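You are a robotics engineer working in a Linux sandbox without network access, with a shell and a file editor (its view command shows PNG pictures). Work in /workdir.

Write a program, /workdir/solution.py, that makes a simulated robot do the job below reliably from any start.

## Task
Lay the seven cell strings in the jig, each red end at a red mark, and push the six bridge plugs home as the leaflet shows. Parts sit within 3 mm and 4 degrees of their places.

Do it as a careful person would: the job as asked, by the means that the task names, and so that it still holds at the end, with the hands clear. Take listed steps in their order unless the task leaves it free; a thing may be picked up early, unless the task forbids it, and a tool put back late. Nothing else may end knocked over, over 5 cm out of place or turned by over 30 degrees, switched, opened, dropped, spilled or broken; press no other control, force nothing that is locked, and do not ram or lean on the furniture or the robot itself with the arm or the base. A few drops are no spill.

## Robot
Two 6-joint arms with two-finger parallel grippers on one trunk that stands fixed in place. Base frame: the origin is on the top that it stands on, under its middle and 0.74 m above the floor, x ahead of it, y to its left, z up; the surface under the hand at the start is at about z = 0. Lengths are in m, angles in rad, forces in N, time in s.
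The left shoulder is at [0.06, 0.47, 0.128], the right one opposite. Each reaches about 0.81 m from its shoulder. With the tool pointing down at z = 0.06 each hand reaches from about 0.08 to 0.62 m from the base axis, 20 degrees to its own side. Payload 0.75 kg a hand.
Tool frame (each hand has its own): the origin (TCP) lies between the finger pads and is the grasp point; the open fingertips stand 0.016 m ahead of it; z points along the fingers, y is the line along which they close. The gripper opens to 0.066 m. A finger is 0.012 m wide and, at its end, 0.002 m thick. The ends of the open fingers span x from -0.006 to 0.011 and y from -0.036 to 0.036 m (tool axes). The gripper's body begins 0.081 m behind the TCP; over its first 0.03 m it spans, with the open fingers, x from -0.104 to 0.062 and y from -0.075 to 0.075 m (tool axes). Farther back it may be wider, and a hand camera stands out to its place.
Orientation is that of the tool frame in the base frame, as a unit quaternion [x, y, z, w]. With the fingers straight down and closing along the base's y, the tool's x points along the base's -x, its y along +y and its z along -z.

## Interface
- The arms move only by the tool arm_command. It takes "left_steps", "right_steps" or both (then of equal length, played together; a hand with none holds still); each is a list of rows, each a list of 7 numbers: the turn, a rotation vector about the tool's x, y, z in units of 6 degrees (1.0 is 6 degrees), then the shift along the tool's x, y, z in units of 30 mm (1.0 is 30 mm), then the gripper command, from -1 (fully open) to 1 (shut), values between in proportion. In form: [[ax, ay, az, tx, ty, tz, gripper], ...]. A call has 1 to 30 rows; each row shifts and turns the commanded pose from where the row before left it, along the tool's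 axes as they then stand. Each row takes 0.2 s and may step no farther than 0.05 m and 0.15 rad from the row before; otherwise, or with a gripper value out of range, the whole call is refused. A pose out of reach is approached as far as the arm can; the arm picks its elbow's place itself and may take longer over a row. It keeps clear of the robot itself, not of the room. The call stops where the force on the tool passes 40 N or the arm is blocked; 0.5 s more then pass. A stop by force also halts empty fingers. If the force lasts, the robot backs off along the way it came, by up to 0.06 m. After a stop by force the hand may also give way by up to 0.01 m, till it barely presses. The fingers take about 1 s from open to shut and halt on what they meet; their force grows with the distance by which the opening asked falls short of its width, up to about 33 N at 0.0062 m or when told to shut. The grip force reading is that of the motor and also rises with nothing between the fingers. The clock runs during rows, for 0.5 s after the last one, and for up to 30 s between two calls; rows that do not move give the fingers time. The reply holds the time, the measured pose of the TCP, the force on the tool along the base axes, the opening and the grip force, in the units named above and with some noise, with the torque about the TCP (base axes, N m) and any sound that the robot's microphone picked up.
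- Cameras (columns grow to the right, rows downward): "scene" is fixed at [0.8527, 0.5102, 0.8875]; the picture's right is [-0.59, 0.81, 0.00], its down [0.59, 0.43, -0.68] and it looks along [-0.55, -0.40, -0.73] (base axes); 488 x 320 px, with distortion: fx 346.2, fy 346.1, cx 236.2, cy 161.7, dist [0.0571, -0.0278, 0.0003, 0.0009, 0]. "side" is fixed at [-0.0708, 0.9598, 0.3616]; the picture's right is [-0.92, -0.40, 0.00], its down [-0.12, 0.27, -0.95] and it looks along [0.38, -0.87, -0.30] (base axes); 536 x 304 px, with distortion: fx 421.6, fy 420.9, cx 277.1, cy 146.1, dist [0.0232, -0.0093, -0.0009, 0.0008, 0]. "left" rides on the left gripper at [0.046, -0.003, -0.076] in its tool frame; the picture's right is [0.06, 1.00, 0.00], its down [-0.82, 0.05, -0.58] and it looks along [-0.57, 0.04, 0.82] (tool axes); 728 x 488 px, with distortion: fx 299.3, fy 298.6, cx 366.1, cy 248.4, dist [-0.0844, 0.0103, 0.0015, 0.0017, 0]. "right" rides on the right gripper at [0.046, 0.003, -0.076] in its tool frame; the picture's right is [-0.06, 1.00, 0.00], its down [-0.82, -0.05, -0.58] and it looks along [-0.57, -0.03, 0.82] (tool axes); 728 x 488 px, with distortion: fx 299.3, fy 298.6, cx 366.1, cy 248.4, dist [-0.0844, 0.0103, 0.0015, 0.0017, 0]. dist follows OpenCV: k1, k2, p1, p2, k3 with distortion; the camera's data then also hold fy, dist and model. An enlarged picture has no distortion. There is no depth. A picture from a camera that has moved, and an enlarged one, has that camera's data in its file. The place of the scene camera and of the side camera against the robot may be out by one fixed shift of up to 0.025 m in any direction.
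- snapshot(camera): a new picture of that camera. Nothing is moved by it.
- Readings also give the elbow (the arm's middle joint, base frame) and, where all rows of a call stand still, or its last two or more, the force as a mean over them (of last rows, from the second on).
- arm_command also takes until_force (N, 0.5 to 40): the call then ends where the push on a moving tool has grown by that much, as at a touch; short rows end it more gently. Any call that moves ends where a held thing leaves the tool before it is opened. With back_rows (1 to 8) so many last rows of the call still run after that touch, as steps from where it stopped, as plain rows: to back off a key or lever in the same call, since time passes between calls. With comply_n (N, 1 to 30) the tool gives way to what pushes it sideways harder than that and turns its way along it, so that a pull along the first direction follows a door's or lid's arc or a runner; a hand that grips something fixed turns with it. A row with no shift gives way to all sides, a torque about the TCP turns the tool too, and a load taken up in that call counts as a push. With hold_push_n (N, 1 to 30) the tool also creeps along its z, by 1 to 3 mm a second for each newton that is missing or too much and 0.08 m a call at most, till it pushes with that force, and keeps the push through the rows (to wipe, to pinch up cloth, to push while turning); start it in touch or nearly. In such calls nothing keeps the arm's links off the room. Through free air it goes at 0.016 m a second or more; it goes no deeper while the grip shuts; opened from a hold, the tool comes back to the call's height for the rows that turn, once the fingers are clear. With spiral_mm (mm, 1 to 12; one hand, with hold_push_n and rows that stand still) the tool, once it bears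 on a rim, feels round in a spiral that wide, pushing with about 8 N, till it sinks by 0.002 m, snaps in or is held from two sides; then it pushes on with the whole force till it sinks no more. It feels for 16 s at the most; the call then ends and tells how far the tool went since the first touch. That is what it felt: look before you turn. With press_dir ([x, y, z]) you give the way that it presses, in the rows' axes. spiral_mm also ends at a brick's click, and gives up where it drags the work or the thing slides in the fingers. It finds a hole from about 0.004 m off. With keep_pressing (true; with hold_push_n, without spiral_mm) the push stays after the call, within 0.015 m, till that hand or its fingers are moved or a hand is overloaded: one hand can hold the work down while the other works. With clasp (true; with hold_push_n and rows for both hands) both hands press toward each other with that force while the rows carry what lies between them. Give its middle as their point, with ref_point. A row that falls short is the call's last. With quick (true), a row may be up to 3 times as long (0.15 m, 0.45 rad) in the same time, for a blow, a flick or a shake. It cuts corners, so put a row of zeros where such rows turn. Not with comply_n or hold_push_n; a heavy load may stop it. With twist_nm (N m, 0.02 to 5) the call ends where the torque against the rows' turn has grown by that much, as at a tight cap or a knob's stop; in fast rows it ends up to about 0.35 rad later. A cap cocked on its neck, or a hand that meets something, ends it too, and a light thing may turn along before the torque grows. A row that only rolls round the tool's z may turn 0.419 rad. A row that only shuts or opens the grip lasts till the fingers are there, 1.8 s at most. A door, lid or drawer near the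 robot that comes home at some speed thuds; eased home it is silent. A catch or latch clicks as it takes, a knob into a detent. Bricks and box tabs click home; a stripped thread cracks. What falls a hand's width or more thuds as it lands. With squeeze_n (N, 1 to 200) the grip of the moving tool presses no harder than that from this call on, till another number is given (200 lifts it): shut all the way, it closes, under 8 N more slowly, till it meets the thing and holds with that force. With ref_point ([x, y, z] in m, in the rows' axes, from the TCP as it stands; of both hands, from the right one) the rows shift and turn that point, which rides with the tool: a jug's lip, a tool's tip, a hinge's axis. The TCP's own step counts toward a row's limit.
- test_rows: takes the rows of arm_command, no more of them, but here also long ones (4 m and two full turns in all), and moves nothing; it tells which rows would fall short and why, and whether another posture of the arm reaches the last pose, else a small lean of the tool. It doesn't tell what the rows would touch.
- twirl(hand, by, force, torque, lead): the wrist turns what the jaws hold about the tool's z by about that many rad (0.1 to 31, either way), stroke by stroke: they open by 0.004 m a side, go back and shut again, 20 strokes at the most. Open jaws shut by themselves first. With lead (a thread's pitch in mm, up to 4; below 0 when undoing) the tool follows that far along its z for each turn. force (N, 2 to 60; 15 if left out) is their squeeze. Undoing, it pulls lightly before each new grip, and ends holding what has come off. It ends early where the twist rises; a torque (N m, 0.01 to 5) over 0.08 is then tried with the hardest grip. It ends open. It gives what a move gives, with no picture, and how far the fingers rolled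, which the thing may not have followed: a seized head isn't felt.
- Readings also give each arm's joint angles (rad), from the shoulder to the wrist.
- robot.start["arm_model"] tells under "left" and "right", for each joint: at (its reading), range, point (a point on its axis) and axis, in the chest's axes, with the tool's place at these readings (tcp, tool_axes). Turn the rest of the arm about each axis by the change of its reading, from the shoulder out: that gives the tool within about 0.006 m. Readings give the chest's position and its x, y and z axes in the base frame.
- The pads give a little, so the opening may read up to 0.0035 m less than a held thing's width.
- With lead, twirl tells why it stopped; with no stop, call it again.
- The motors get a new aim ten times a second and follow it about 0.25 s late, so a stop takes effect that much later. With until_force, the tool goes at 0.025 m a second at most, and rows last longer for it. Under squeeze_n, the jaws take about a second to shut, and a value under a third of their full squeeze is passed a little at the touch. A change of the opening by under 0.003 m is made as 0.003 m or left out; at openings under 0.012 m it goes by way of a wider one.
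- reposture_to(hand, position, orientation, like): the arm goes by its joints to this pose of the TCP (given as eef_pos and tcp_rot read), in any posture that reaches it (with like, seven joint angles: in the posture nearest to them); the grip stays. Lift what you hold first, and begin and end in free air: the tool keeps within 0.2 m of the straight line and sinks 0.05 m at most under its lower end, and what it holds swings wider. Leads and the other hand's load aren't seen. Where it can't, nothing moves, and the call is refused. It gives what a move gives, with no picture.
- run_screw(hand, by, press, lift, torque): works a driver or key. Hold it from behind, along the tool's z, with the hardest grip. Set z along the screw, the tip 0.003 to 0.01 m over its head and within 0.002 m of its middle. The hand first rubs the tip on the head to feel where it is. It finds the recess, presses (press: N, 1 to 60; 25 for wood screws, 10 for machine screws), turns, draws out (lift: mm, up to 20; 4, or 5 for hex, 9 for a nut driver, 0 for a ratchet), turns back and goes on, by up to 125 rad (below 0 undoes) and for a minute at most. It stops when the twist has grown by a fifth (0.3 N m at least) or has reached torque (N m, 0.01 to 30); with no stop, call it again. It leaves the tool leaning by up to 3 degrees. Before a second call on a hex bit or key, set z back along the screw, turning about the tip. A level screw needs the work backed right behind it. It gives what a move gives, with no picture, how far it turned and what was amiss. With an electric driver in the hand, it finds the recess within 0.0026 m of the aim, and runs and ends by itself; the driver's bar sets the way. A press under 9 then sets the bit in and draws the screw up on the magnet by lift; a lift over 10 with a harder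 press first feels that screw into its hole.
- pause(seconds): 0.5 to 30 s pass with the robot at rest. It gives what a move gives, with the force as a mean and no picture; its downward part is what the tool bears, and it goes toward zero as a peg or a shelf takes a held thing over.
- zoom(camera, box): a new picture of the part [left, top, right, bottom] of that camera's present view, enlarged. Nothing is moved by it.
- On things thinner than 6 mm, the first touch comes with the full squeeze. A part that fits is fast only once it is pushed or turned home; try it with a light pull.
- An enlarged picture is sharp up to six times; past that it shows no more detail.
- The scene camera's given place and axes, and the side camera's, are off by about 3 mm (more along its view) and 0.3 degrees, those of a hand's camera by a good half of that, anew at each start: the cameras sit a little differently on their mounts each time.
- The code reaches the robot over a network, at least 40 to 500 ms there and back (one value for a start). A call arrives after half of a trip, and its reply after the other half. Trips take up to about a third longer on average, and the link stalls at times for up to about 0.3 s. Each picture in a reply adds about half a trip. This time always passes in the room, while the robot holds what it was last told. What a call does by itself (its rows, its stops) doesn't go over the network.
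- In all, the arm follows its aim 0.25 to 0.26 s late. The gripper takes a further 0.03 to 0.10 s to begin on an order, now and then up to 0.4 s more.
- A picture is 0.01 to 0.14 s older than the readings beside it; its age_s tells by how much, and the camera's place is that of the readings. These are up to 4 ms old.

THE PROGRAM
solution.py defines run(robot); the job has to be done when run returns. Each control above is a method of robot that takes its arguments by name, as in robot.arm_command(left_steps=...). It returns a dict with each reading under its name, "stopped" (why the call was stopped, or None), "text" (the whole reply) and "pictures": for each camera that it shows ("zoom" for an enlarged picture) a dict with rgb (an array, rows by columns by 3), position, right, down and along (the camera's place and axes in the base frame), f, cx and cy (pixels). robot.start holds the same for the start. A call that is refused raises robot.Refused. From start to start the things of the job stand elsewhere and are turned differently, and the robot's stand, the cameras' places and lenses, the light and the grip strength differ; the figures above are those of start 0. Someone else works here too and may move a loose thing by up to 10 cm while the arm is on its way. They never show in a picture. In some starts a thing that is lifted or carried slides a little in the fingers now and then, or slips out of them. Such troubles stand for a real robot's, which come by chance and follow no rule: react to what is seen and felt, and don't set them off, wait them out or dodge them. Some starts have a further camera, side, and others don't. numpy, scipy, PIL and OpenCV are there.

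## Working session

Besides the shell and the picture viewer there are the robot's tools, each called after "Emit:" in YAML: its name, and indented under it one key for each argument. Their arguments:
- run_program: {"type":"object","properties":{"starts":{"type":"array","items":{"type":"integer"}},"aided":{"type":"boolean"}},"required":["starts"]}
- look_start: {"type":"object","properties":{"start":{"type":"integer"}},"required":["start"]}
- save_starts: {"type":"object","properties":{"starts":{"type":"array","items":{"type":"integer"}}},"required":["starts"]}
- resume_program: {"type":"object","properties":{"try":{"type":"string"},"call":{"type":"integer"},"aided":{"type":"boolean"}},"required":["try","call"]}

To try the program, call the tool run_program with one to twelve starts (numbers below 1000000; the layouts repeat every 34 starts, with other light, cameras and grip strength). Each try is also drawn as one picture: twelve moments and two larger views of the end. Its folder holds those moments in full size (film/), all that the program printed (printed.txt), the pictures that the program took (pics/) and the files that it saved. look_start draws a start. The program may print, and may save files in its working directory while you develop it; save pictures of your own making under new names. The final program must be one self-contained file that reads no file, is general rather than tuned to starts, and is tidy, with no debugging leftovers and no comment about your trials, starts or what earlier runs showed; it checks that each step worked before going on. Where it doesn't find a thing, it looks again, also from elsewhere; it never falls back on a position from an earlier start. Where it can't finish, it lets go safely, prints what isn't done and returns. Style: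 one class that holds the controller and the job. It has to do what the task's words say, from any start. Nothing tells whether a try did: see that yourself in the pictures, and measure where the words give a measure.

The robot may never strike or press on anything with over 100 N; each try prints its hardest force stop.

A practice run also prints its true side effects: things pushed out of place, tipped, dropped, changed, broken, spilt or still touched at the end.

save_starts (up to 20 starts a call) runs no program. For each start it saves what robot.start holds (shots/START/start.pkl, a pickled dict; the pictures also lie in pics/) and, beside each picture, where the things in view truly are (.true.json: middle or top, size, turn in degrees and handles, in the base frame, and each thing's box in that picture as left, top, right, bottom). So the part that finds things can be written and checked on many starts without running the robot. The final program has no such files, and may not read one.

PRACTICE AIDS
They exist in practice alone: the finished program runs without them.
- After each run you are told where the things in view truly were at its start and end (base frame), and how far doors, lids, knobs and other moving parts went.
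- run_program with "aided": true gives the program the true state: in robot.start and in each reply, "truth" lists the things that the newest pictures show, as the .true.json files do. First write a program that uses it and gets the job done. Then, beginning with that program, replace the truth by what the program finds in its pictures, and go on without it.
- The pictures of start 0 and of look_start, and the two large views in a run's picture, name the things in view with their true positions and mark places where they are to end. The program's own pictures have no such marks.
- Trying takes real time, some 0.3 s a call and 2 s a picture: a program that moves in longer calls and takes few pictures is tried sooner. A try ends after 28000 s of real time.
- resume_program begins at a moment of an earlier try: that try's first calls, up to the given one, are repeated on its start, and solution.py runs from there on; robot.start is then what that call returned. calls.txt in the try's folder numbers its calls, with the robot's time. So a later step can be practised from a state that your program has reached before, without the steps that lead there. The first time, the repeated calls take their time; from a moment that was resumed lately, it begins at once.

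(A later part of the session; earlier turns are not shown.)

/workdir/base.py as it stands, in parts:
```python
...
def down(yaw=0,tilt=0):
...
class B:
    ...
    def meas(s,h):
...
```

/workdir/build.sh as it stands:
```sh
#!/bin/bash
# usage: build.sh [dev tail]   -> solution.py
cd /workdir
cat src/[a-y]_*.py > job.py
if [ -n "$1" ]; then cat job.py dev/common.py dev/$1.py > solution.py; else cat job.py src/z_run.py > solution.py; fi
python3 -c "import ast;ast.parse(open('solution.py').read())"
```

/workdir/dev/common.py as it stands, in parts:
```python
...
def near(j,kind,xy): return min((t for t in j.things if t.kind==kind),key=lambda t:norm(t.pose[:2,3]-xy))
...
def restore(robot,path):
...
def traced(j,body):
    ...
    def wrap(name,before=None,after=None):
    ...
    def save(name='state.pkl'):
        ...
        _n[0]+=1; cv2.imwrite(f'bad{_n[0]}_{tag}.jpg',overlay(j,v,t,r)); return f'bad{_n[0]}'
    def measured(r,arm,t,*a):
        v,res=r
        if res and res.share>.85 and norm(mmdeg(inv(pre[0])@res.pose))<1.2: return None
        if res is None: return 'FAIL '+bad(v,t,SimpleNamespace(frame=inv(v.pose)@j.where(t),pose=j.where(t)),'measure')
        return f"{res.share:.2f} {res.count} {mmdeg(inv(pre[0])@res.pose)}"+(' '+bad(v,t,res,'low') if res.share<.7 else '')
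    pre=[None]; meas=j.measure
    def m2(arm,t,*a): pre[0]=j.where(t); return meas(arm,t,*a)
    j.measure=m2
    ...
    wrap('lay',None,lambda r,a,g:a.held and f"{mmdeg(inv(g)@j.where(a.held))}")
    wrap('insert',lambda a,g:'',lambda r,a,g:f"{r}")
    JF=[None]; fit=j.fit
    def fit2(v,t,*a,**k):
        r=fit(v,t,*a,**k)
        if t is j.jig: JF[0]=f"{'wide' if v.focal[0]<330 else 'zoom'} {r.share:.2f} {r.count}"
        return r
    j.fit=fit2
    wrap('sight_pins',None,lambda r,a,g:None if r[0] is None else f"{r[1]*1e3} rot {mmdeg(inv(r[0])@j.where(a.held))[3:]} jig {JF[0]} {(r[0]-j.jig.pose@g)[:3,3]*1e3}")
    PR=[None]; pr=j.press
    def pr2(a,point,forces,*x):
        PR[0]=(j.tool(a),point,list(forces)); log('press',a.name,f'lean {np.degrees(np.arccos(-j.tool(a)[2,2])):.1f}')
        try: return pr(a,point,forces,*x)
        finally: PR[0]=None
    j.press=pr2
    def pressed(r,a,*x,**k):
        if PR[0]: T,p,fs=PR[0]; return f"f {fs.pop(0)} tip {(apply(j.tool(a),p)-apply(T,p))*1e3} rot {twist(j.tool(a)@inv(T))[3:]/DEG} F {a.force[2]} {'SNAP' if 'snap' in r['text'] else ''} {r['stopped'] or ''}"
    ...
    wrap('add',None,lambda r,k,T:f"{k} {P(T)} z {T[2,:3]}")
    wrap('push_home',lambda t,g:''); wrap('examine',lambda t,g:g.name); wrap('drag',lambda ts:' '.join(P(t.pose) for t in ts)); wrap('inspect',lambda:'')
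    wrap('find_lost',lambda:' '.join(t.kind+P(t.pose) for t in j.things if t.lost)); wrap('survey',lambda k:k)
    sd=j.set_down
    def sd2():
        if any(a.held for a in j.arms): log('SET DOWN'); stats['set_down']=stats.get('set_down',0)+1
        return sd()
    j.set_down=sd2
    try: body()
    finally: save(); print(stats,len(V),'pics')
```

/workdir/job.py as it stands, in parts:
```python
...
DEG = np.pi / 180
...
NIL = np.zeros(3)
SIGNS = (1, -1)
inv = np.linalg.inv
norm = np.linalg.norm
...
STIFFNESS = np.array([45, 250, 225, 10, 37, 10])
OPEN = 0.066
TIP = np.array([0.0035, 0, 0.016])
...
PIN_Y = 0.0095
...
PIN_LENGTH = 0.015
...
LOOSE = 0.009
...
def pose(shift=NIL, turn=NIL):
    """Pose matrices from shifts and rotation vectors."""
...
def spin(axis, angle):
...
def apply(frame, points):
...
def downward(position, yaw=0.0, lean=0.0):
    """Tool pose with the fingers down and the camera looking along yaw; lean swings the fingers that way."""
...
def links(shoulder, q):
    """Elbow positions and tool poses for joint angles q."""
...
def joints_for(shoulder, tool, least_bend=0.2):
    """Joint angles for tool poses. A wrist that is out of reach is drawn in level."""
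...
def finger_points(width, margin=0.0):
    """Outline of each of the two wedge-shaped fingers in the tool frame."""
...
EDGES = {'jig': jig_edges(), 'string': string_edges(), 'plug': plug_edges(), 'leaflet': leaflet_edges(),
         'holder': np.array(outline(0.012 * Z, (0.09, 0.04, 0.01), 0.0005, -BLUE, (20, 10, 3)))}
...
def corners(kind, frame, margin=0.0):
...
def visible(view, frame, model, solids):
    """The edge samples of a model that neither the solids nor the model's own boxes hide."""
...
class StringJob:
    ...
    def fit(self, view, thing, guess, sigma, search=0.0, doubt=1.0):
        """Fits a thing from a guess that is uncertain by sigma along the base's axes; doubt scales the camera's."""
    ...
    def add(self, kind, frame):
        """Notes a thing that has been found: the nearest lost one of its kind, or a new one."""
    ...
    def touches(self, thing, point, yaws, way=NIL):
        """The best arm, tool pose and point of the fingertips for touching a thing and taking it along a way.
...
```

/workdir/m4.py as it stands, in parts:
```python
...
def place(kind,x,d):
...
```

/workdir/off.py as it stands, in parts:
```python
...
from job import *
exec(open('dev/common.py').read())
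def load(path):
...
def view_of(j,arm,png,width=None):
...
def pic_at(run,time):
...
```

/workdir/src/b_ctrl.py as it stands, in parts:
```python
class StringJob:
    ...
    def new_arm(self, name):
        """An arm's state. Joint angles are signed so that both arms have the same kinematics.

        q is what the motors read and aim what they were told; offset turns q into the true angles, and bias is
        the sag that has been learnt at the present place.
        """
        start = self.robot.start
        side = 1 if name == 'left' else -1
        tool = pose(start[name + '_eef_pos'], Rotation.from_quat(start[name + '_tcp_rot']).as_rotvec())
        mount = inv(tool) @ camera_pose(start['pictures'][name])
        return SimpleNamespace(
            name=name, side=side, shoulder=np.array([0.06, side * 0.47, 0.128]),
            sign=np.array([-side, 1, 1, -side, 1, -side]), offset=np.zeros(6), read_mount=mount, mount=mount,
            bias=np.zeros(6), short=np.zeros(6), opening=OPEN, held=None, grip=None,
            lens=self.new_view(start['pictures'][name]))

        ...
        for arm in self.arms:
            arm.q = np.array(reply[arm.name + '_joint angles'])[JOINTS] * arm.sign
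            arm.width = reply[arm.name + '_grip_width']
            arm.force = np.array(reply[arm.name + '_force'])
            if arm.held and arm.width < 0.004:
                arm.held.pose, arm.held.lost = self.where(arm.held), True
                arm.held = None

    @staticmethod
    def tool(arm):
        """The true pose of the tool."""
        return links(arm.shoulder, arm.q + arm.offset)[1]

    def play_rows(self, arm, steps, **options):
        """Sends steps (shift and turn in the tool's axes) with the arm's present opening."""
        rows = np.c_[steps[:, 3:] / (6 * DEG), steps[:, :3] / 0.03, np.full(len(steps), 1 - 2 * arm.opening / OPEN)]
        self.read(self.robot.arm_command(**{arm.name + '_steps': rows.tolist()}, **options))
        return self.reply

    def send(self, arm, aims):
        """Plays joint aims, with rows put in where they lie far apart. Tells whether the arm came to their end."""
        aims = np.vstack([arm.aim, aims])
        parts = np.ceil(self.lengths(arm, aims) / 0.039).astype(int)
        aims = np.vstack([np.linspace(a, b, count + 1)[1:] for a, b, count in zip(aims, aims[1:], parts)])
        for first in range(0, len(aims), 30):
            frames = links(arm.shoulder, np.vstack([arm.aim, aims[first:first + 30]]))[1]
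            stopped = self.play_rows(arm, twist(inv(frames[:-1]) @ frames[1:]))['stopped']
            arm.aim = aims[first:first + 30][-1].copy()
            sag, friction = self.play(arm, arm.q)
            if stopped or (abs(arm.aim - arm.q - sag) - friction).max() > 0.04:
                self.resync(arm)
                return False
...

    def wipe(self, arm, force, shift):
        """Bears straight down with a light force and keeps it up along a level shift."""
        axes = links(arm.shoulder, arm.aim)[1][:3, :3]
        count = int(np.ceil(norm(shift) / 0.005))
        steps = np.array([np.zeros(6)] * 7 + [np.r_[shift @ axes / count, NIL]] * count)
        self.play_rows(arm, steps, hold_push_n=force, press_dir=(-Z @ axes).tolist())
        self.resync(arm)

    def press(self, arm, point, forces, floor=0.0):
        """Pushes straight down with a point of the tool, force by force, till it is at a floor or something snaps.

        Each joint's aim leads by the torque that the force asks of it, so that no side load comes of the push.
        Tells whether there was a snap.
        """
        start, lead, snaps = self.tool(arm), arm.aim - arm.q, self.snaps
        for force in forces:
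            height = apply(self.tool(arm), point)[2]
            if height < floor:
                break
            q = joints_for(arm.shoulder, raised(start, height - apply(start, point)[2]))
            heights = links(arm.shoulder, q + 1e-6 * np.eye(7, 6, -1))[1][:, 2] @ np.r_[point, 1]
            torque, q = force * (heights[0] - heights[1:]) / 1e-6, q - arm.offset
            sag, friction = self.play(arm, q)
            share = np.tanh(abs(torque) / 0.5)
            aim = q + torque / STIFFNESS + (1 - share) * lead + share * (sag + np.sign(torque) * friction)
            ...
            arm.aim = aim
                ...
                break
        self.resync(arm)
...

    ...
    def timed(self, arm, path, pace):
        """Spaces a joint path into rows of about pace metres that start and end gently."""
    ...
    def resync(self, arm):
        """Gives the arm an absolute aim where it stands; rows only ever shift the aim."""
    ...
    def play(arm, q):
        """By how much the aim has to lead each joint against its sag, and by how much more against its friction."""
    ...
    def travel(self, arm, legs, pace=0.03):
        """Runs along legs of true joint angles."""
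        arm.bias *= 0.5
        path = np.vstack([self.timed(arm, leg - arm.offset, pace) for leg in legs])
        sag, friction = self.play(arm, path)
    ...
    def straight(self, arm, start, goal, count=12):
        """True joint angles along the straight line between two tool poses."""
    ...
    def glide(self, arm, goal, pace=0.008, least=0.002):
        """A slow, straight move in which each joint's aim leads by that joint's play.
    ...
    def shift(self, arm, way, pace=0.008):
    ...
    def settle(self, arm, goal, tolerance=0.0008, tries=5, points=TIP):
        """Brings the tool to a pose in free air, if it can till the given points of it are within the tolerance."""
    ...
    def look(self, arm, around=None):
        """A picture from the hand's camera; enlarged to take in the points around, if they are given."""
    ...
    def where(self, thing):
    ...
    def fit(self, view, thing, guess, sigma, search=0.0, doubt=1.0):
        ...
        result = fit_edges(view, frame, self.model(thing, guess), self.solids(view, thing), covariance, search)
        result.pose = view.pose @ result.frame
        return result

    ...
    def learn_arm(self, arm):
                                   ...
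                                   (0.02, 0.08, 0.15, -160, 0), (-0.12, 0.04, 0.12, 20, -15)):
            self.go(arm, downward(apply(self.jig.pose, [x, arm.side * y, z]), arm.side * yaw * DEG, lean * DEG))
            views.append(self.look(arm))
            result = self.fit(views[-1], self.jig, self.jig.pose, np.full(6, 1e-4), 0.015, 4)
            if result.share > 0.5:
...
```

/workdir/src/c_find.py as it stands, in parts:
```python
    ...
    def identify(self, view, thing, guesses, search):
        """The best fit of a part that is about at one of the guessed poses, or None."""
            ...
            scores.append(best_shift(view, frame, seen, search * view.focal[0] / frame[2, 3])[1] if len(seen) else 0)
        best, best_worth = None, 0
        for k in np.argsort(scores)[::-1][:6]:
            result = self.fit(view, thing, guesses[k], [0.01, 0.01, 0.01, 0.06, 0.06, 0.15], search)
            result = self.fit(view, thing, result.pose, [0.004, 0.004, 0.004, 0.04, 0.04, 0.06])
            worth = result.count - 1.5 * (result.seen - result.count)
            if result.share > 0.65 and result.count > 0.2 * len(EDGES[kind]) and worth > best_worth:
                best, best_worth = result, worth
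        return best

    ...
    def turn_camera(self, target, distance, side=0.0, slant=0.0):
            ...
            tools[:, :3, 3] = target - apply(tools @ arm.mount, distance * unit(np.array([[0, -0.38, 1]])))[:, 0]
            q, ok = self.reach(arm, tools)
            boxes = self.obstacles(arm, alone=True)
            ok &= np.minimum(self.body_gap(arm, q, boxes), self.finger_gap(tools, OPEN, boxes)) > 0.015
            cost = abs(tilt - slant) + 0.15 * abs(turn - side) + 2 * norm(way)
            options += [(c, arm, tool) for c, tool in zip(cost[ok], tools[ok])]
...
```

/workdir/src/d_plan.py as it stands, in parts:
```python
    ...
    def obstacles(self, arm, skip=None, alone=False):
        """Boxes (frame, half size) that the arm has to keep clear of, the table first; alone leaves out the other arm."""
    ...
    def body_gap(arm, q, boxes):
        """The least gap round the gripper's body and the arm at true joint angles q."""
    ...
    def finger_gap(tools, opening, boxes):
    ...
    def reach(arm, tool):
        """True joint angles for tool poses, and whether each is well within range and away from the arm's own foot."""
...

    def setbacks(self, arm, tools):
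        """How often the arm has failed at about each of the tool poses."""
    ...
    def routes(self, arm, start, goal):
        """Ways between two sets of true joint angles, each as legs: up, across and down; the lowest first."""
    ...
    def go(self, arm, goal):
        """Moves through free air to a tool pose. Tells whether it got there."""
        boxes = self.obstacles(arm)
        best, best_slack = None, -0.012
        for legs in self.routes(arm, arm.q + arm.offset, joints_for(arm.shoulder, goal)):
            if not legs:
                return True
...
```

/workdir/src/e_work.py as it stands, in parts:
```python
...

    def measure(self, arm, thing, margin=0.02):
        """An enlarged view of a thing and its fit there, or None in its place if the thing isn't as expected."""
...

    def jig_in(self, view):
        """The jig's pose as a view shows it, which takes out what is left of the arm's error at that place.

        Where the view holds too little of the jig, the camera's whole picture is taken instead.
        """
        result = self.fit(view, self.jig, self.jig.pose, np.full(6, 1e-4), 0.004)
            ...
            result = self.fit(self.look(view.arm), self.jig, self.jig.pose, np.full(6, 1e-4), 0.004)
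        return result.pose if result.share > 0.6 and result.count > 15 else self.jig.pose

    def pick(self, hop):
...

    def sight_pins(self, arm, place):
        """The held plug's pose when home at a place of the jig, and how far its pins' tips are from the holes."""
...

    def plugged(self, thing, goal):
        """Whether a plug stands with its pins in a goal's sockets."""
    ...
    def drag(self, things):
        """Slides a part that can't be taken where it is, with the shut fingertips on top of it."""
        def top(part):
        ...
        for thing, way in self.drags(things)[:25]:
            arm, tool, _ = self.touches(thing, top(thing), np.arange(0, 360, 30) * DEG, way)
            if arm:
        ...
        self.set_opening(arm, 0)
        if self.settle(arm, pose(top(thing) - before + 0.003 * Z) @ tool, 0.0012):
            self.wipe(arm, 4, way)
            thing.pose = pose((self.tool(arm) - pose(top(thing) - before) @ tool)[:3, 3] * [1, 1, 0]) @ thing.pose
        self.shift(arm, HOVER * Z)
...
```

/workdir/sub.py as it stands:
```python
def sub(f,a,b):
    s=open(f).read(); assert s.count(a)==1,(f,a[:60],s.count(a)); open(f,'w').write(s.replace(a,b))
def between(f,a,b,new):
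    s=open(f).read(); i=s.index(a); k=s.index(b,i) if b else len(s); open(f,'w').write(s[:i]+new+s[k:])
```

View /workdir/v/m.png

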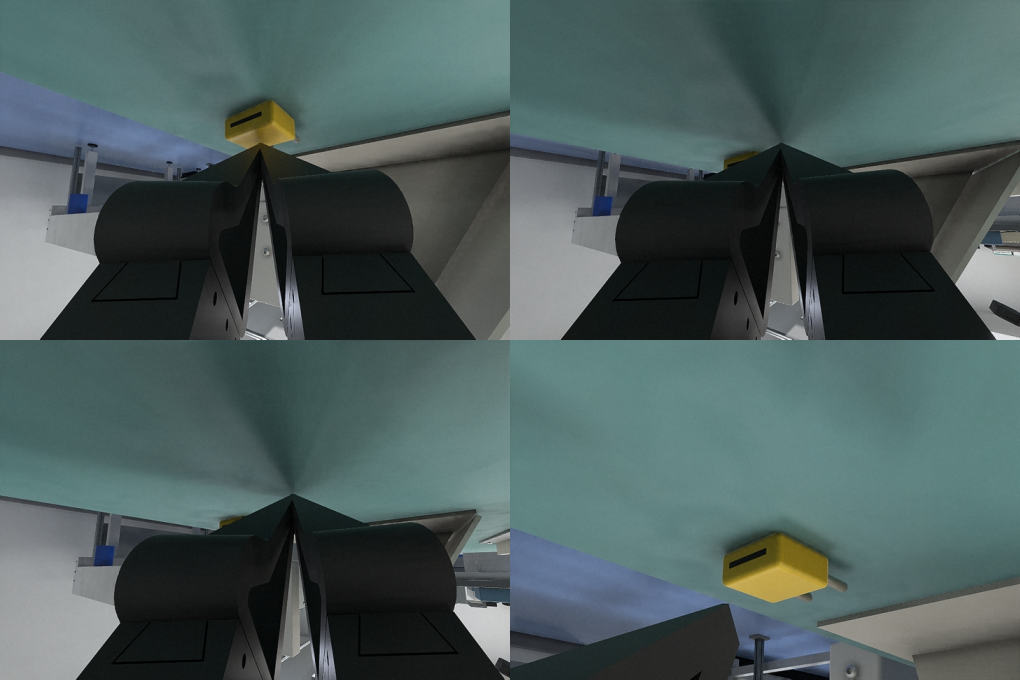

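```bash
cd /workdir && python3 - <<'E'
from sub import *
between('src/b_ctrl.py','    def wipe(self','    def press(self','''    @staticmethod
    def torques(arm, q, point, force):
        """What the joints must give, at true angles q, for a point of the tool to push straight down."""
        heights = links(arm.shoulder, q[..., None, :] + 1e-6 * np.eye(7, 6, -1))[1][..., 2, :] @ np.r_[point, 1]
        return force * (heights[..., :1] - heights[..., 1:]) / 1e-6

    def wipe(self, arm, point, force, way):
        """Bears down with a point of the tool, which is in touch, and keeps that up along a level way."""
        start = self.tool(arm)
        path = self.timed(arm, self.straight(arm, start, pose(way) @ start), 0.005)
        sag, friction = self.play(arm, path - arm.offset)
        aims = path - arm.offset + sag + self.torques(arm, path, point, force) / STIFFNESS
        self.send(arm, np.vstack([aims[:1], aims[:1], aims + friction * np.sign(np.gradient(path, axis=0))]))
        self.resync(arm)

''')
sub('src/b_ctrl.py','''            heights = links(arm.shoulder, q + 1e-6 * np.eye(7, 6, -1))[1][:, 2] @ np.r_[point, 1]
            torque, q = force * (heights[0] - heights[1:]) / 1e-6, q - arm.offset
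''','''            torque, q = self.torques(arm, q, point, force), q - arm.offset
''')
sub('src/e_work.py','arm, tool, _ = self.touches(thing, top(thing)','arm, tool, contact = self.touches(thing, top(thing)')
sub('src/e_work.py','''        if self.settle(arm, pose(top(thing) - before + 0.003 * Z) @ tool, 0.0012):
            self.wipe(arm, 4, way)
''','''        if self.settle(arm, pose(top(thing) - before + 0.003 * Z) @ tool, 0.0012) and self.shift(arm, -0.004 * Z, 0.003):
            self.wipe(arm, contact, 6, way)
''')
E
cat > dev/drag.py <<'E'
def run(robot):
    j=restore(robot,'031_start19/state.pkl'); s=pickle.load(open('/workdir/runs/031_start19/start.pkl','rb'))[0]
    t=near(j,'plug',[.72,-.19]); t.pose=min((x for x in s['things'] if x.kind=='plug'),key=lambda x:norm(x.pose[:2,3]-[.69,-.197])).pose
    for a in j.arms: a.opening=OPEN; a.bias*=0; j.resync(a)
    pr=j.play_rows
    def p2(a,steps,**k):
        r=pr(a,steps,**k); T=j.tool(a); print(r['time'],len(steps),'tip',apply(T,TIP+.0048*X)*1e3,'F',a.force); return r
    j.play_rows=p2
    j.drag([t]); print(t.pose[:3,3]*1e3)
E
./build.sh drag
```

```text
(no output)
```

Emit:
resume_program:
  try: "031_start19"
  call: 574

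```text
start 19: the program ran to its end; ended at 1070 s after 12 calls; force stops 0; side effects: none; picture: runs/033_start19/film.png
truly, at the start (base frame, m): short cell string middle [0.293, 0.443, 0.011], turned -111.0 degrees; short cell string middle [0.279, 0.343, 0.011], turned 83.0 degrees; short cell string middle [0.21, 0.22, 0.011], turned 105.0 degrees; short cell string middle [0.426, 0.221, 0.011], turned -91.0 degrees; short cell string middle [0.306, -0.264, 0.011], turned 85.0 degrees; short cell string middle [0.343, -0.34, 0.011], turned -89.0 degrees; short cell string middle [0.311, -0.489, 0.011], turned -39.0 degrees; bridge plug middle [0.472, -0.285, 0.027], turned -88.0 degrees; bridge plug middle [0.687, -0.198, 0.006], turned 3.0 degrees; bridge plug middle [0.474, -0.347, 0.027], turned -88.0 degrees; bridge plug middle [0.607, -0.302, 0.006], turned 168.0 degrees; bridge plug middle [0.474, -0.508, 0.006], turned 29.0 degrees; bridge plug middle [0.691, -0.349, 0.006], turned 106.0 degrees; leaflet middle [0.637, 0.072, 0.133], turned -90.0 degrees; bridge plug holder middle [0.496, -0.346, 0.011], turned -88.0 degrees
truly, at the end (base frame, m): short cell string middle [0.36, 0.041, 0.029], turned -90.0 degrees; short cell string middle [0.36, 0.087, 0.029], turned 90.0 degrees; short cell string middle [0.359, -0.002, 0.029], turned 90.0 degrees; short cell string middle [0.36, -0.049, 0.029], turned -90.0 degrees; short cell string middle [0.36, -0.093, 0.029], turned 90.0 degrees; short cell string middle [0.359, -0.182, 0.029], turned 90.0 degrees; short cell string middle [0.36, -0.138, 0.029], turned -90.0 degrees; bridge plug middle [0.464, -0.026, 0.028], turned -90.0 degrees; bridge plug middle [0.616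, -0.228, 0.006], turned 4.0 degrees; bridge plug middle [0.464, -0.116, 0.028], turned -90.0 degrees; bridge plug middle [0.256, -0.161, 0.028], turned -90.0 degrees; bridge plug middle [0.464, 0.065, 0.028], turned 90.0 degrees; bridge plug middle [0.256, -0.071, 0.028], turned -90.0 degrees; bridge plug holder middle [0.496, -0.346, 0.011], turned -88.0 degrees; leaflet middle [0.637, 0.072, 0.133], turned -90.0 degrees
1050.6 27 tip [ 689.73 -208.9    43.03] F [0.9 0.5 4.4]
1053.2 3 tip [ 689.32 -209.     42.24] F [ 1.1 -0.4  2.9]
1055.4 7 tip [ 694.3  -208.26   14.93] F [-14.9  -4.1   3.4]
1057.2 5 tip [ 696.17 -207.     14.6 ] F [3.1 0.7 6.9]
1063.5 28 tip [ 622.49 -239.66   14.09] F [10.1  2.9  4.5]
1067.0 8 tip [ 622.22 -240.18   48.27] F [ 0.1 -0.1 -4. ]
1069.7 3 tip [ 622.59 -239.1    50.21] F [ 8.5  2.2 -3.1]
[ 620.77 -227.18    6.06]
```

```bash
cd /workdir && grep "measure ->" runs/031_start3/trace.txt | awk '$1>1050 && $1<1240' | sed 's/  */ /g' | head -30; cat > t_a.py <<'E'
from off import *
import time
j=load('031_start3/state.pkl'); a=j.right
j.things=[j.jig]; t=j.add('plug',pose()); a.held=t
for tm in (1035,1062,1081.6,1101,1119.5,1149.5,1236):
    v=view_of(j,a,pic_at('031_start3',tm),.0288); T=j.tool(a); out=[]
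    for lean in range(-60,30,10):
        g=downward([0,0,.012],0,lean*DEG)@pose(-TIP); G=T@inv(g)
        r=j.fit(v,t,G,np.repeat([.003,.05],3),.007); r=j.fit(v,t,r.pose,np.repeat([.003,.05],3))
        h=inv(r.pose)@T
        out.append(f"{np.degrees(np.arctan2(h[0,2],-h[2,2])):.0f}:{r.count}/{r.seen}")
    print(tm,*out)
E
python3 t_a.py
```

```text
1062.1 measure -> 0.80 32 [-2.6 -0. 1.9 1.3 8.4 -0.4]
1081.6 measure -> 0.97 39 [-2.6 -0.8 0.8 -0.8 6.5 -0. ]
1119.7 measure -> 0.88 35 [-0.6 -1.7 -6.7 0. 8.1 -1.6]
1130.1 measure -> 0.97 35 [-0.4 2. 1.4 -0.4 -0.3 0. ]
1138.8 measure -> 0.88 35 [-0.6 -2.3 0.1 0.3 -0. 0.1]
1144.4 measure -> 0.97 35 [-0.5 1.4 0. -0.4 0.1 -0. ]
1165.2 measure -> 0.88 35 [ 0.2 -2.6 -0. 0.1 -0.1 -0. ]
1169.3 measure -> 0.97 35 [-0.2 1.4 0.1 -0.6 0.1 -0.1]
1181.8 measure -> 0.88 35 [-0.8 -1.6 1.2 0.2 -0.1 0. ]
1192.4 measure -> 0.97 35 [-0.9 2. 0. -0.1 0.1 0.3]
1201.1 measure -> 0.88 35 [-0.2 -2. 0.5 0.1 -0. -0. ]
1210.0 measure -> 0.97 35 [-0.1 2.3 1. -0.4 -0.1 -0.2]
1221.5 measure -> 0.88 35 [-0.6 -2.3 -0.3 0.4 0.7 0.1]
1221.5 measure -> 0.97 35 [-0.3 1.9 1.8 -0.5 -0.6 -0.2]
1230.9 measure -> 0.88 35 [-0.4 -2.4 0.3 0.2 -0.1 0.1]
1236.3 measure -> 0.97 35 [-0. 1.6 0.4 -0.1 -0. -0. ]
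1035 -50:21/40 -50:22/40 -41:37/41 -28:36/42 -26:30/41 -4:30/54 -4:29/54 11:22/61 21:21/64
1062 -56:15/44 -33:32/40 -33:32/40 -27:37/40 -27:37/40 -10:11/36 -3:22/56 4:24/56 21:17/66
1081.6 -56:16/44 -39:27/48 -26:40/40 -26:40/40 -26:40/40 -25:40/40 -2:27/55 12:20/49 20:14/65
1101 -55:21/61 -26:40/40 -26:40/40 -26:40/40 -26:40/40 -26:40/40 -0:25/53 8:19/51 25:21/67
1119.5 -60:23/60 -47:17/51 -35:19/42 -24:19/37 -18:35/36 -9:44/47 -9:44/47 8:25/60 17:18/55
1149.5 -59:20/55 -50:24/36 -34:26/41 -9:43/46 -18:35/40 -9:42/46 -9:42/46 6:25/60 26:23/60
1236 -61:23/58 -49:24/36 -37:24/41 -28:29/40 -18:35/40 -9:46/46 -9:44/47 10:22/53 20:24/66
```

```bash
cd /workdir && python3 - <<'E'
from sub import *
# go: never end with the body or the arm in something
sub('src/d_plan.py','''        boxes = self.obstacles(arm)
        best, best_slack = None, -0.012
        for legs in self.routes(arm, arm.q + arm.offset, joints_for(arm.shoulder, goal)):
''','''        boxes, end = self.obstacles(arm), joints_for(arm.shoulder, goal)
        if self.body_gap(arm, end[None], boxes)[0] < -0.004:
            return False
        best, best_slack = None, -0.012
        for legs in self.routes(arm, arm.q + arm.offset, end):
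''')
sub('src/d_plan.py','''    def setbacks(self''','''    def roomy(self, arm, tools):
        """At which tool poses the open hand and its arm are well clear of everything but the other arm."""
        (q, ok), boxes = self.reach(arm, tools), self.obstacles(arm, alone=True)
        return ok & (np.minimum(self.body_gap(arm, q, boxes), self.finger_gap(tools, OPEN, boxes)) > 0.015)

    def setbacks(self''')
sub('src/c_find.py','''            q, ok = self.reach(arm, tools)
            boxes = self.obstacles(arm, alone=True)
            ok &= np.minimum(self.body_gap(arm, q, boxes), self.finger_gap(tools, OPEN, boxes)) > 0.015
''','''            ok = self.roomy(arm, tools)
''')
sub('src/b_ctrl.py','''            self.go(arm, downward(apply(self.jig.pose, [x, arm.side * y, z]), arm.side * yaw * DEG, lean * DEG))
            views.append(self.look(arm))
''','''            tool = downward(apply(self.jig.pose, [x, arm.side * y, z]), arm.side * yaw * DEG, lean * DEG)
            tools = pose(np.outer(np.arange(5), [0.015, -arm.side * 0.02, 0])) @ tool
            if not any(self.go(arm, tool) for tool in tools[self.roomy(arm, tools)]):
                continue
            views.append(self.look(arm))
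''')
# local jig memory
sub('src/b_ctrl.py','''        q is what the motors read and aim what they were told; offset turns q into the true angles, and bias is
        the sag that has been learnt at the present place.''','''        q is what the motors read and aim what they were told; offset turns q into the true angles. bias is the sag
        that has been learnt at the present place, and jig is where the arm has last seen the jig from there.''')
sub('src/b_ctrl.py',"opening=OPEN, held=None, grip=None,\n","opening=OPEN, held=None, grip=None, jig=None,\n")
sub('src/b_ctrl.py',"        arm.bias *= 0.5\n","        arm.bias, arm.jig = 0.5 * arm.bias, None\n")
sub('src/e_work.py','''        Where the view holds too little of the jig, the camera's whole picture is taken instead.
''','''        Where the view holds too little of the jig, the camera's whole picture is taken, or else the one before.
''')
sub('src/e_work.py','''        return result.pose if result.share > 0.6 and result.count > 15 else self.jig.pose
''','''        if result.share > 0.6 and result.count > 15:
            view.arm.jig = result.pose
        return self.jig.pose if view.arm.jig is None else view.arm.jig
''')
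between('src/e_work.py','    def measure(self','    def jig_in','''    def measure(self, arm, thing, margin=0.02, strained=False):
        """An enlarged view of a thing and its fit there, or None in its place if the thing isn't as expected.

        A held thing may have swivelled between the pads, if it fits badly or has been strained.
        """
        frame = self.where(thing)
        view = self.look(arm, corners(thing.kind, frame, margin))
        result = self.fit(view, thing, frame, np.repeat([0.003, 0.05], 3), 0.007)
        result = self.fit(view, thing, result.pose, np.repeat([0.003, 0.05], 3))
        if arm.held is thing and (strained or result.share < 0.8):
            pivot = self.tool(arm) @ pose(TIP - 0.004 * Z)
            guesses = pivot @ spin(Y, np.arange(-48, 49, 4) * DEG) @ inv(pivot) @ frame
            other = self.identify(view, thing, guesses, 0.012)
            if other and other.worth > result.worth + 4:
                result = other
        if result.share < 0.55 or result.count < 20:
            return view, None
        if arm.held is thing:
            arm.grip = arm.mount @ result.frame
        return view, result

''')
sub('src/b_ctrl.py',"        result.pose = view.pose @ result.frame\n","        result.pose, result.worth = view.pose @ result.frame, result.count - 1.5 * (result.seen - result.count)\n")
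sub('src/c_find.py','''        best, best_worth = None, 0
''','''        best = None
''')
sub('src/c_find.py','''            worth = result.count - 1.5 * (result.seen - result.count)
            if result.share > 0.65 and result.count > 0.2 * len(EDGES[kind]) and worth > best_worth:
                best, best_worth = result, worth
''','''            if result.share > 0.65 and result.count > 0.2 * len(EDGES[kind]) and (not best or result.worth > best.worth):
                best = result
''')
between('src/e_work.py','    def sight_pins','    def plugged','''    def sight_pins(self, arm, place, strained=False):
        """The held plug's pose when home at a place of the jig, and how far its pins' tips are from the holes."""
        view, result = self.measure(arm, arm.held, strained=strained) if arm.held else (None, None)
        if result is None:
            return None, None
        home = self.jig_in(view) @ place
        return home, apply(result.pose, -PIN_LENGTH * Z) - home[:3, 3]

    def line_up(self, arm, place, offset):
        """Brings the plug's pins over their holes by sight, and a little lower than the rim. Tells whether it did."""
        home = self.sight_pins(arm, place)[0]
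        for _ in range(3):
            tips = apply(arm.grip, np.outer(SIGNS, PIN_Y * Y) - PIN_LENGTH * Z)
            if home is None or not self.settle(
                    arm, pose(offset + (PIN_LENGTH + 0.0025) * Z) @ home @ inv(arm.grip), 0.0006, 5, tips):
                return False
            home, miss = self.sight_pins(arm, place)
            if home is None or norm((miss - offset)[:2]) < 0.0008:
                break
        return home is not None and self.glide(arm, pose(offset + (PIN_LENGTH - 0.003) * Z) @ home @ inv(arm.grip), 0.004)

    def insert(self, arm, place):
        """Presses the plug's pins half way in, firmly only once they are seen to have entered. Tells whether it did."""
        for offset in np.array([NIL, NIL, NIL, X, -X, Y, -Y]) * 0.0009:
            if not self.line_up(arm, place, offset):
                return False
            floor = (self.jig.pose @ place)[2, 3] + LOOSE - 0.001
            for forces, depth in (((3,), 0.001), ((5.5, 8, 10), 0.004)):
                self.press(arm, arm.grip[:3, 3], forces, floor)
                home, miss = self.sight_pins(arm, place, True)
                if home is None or miss[2] > -depth or norm(miss[:2]) > 0.003:
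                    break
                floor = home[2, 3] + LOOSE - 0.001
            else:
                return True
            self.shift(arm, (0.005 if home is None else 0.004 - min(miss[2], 0)) * Z)
        return False

''')
sub('dev/common.py',"def m2(arm,t,*a): pre[0]=j.where(t); return meas(arm,t,*a)","def m2(arm,t,*a,**k): pre[0]=j.where(t); return meas(arm,t,*a,**k)")
sub('dev/common.py',"def measured(r,arm,t,*a):","def measured(r,arm,t,*a,**k):")
sub('dev/common.py',"wrap('sight_pins',None,lambda r,a,g:","wrap('sight_pins',None,lambda r,a,g,*x:")
sub('dev/common.py',"    try: body()\n    finally: save();","""    GL=[]; gl=j.glide
    def gl2(a,goal,pace=.008,least=.002):
        rec=dict(t=j.reply['time'],arm=a.name,q0=a.q.copy(),aim0=a.aim.copy(),goal=joints_for(a.shoulder,goal)-a.offset,bias=a.bias.copy(),least=least,free=np.ndim(least)>0,held=a.held and a.held.kind)
        r=gl(a,goal,pace,least); rec.update(q1=a.q.copy(),aim1=a.aim.copy(),ok=r); GL.append(rec); return r
    j.glide=gl2
    try: body()
    finally: pickle.dump(GL,open('glides.pkl','wb')); save();""")
E
./build.sh trace; python3 - <<'E'
import os; os.chdir('/workdir')
from off import *
for r in ('031_start27','031_start19'):
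  j=load(r+'/state.pkl'); j.things=[j.jig]; j.wall=-.57
  for arm in j.arms:
    for x,y,z,yaw,lean in ((-0.13, 0.12, 0.09, 0, 0), (-0.1, 0.2, 0.13, -45, 25), (0, 0.24, 0.12, -90, 0),(0.02, 0.08, 0.15, -160, 0), (-0.12, 0.04, 0.12, 20, -15)):
        tool = downward(apply(j.jig.pose, [x, arm.side * y, z]), arm.side * yaw * DEG, lean * DEG)
        tools = pose(np.outer(np.arange(5), [0.015, -arm.side * 0.02, 0])) @ tool
        print(j.roomy(arm,tools)*1,end='')
    print(arm.name, j.roomy(arm,np.array([downward([x,arm.side*y,z]) for x,y,z in ((0.19, 0.05, 0.2), (0.25, 0.1, 0.25), (0.16, 0.12, 0.17), (0.28, 0.0, 0.2),(.33,.43,.19))])))
E
```

```text
[1 1 1 1 1][1 1 1 1 1][1 1 1 1 1][1 1 1 0 0][1 1 1 1 0]left [ True  True  True  True  True]
[1 1 1 1 1][0 0 0 0 0][0 0 1 1 1][1 1 1 1 1][1 1 1 1 1]right [ True  True  True  True  True]
[1 1 1 1 1][1 1 1 1 1][1 1 1 1 1][0 0 0 0 0][1 1 0 0 0]left [ True  True  True  True  True]
[1 1 1 1 1][0 0 0 0 1][1 1 1 1 1][1 1 1 1 0][1 1 1 1 1]right [ True  True  True  True  True]
```

```bash
cd /workdir && python3 - <<'E'
from off import *
j=load('031_start19/state.pkl'); j.things=[j.jig]; j.wall=-.57
M=SimpleNamespace(edges=EDGES['jig'],boxes=[])
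for P in ((-0.13, 0.12, 0.09, 0, 0), (-0.1, 0.2, 0.13, -45, 25),(-0.08, 0.14, 0.13, -45, 20),(-0.07, 0.15, 0.13, -45, 15), (0, 0.24, 0.12, -90, 0),(0, 0.2, 0.12, -90, 0),(0.02, 0.08, 0.15, -160, 0),(0.02, 0.1, 0.15, -140, 0), (-0.12, 0.04, 0.12, 20, -15)):
  x,y,z,yaw,lean=P; print(P,end=' ')
  for arm in j.arms:
    for jx,jy in product((.26,.31,.36),(0,-.05)):
        j.jig.pose=pose([jx,jy,.023])
        tool = downward(apply(j.jig.pose, [x, arm.side * y, z]), arm.side * yaw * DEG, lean * DEG)
        tools = pose(np.outer(np.arange(5), [0.015, -arm.side * 0.02, 0])) @ tool
        ok=j.roomy(arm,tools); k=ok.argmax()
        v=arm.lens; F=[(inv(arm.mount), ConvexHull(p).equations) for p in finger_points(.066, 0.001)]
        n=len(visible(v,inv(tools[k]@arm.mount)@j.jig.pose,M,F))
        print(f"{k}:{n}" if ok.any() else '-',end=' ')
    print('|',end=' ')
  print()
E
```

```text
(-0.13, 0.12, 0.09, 0, 0) 0:194 0:194 0:194 0:194 0:194 0:194 | 0:182 0:182 0:182 0:182 0:182 0:182 | 
(-0.1, 0.2, 0.13, -45, 25) 0:220 0:220 0:220 0:220 0:220 0:220 | 4:263 - 4:263 - 2:253 4:263 | 
(-0.08, 0.14, 0.13, -45, 20) 0:218 0:218 0:218 0:218 0:218 0:218 | 1:234 3:245 0:240 2:232 0:240 1:234 | 
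(-0.07, 0.15, 0.13, -45, 15) 0:208 0:208 0:208 0:208 0:208 0:208 | 1:233 3:239 0:235 2:238 0:235 0:235 | 
(0, 0.24, 0.12, -90, 0) 0:252 0:252 0:252 0:252 0:252 0:252 | 0:252 1:218 0:252 0:252 0:252 0:252 | 
(0, 0.2, 0.12, -90, 0) 0:211 0:211 0:211 0:211 0:211 0:211 | 0:215 1:190 0:215 0:215 0:215 0:215 | 
(0.02, 0.08, 0.15, -160, 0) 0:225 0:225 0:225 0:225 0:225 0:225 | 0:240 0:240 0:240 0:240 0:240 0:240 | 
(0.02, 0.1, 0.15, -140, 0) 0:254 0:254 0:254 0:254 0:254 0:254 | 0:228 0:228 0:228 0:228 0:228 0:228 | 
(-0.12, 0.04, 0.12, 20, -15) 0:237 0:237 0:237 0:237 0:237 0:237 | 0:216 0:216 0:216 0:216 0:216 0:216 | 
```

```bash
cd /workdir && python3 - <<'E'
from sub import *
sub('src/b_ctrl.py','''(-0.1, 0.2, 0.13, -45, 25), (0, 0.24, 0.12, -90, 0),
                                   (0.02, 0.08, 0.15, -160, 0), (-0.12, 0.04, 0.12, 20, -15)):''','''(-0.08, 0.15, 0.13, -45, 20), (0, 0.24, 0.12, -90, 0),
                                   (0.01, 0.1, 0.14, -155, 0), (-0.12, 0.05, 0.12, 20, -15)):''')
E
./build.sh trace
```

```text
(no output)
```

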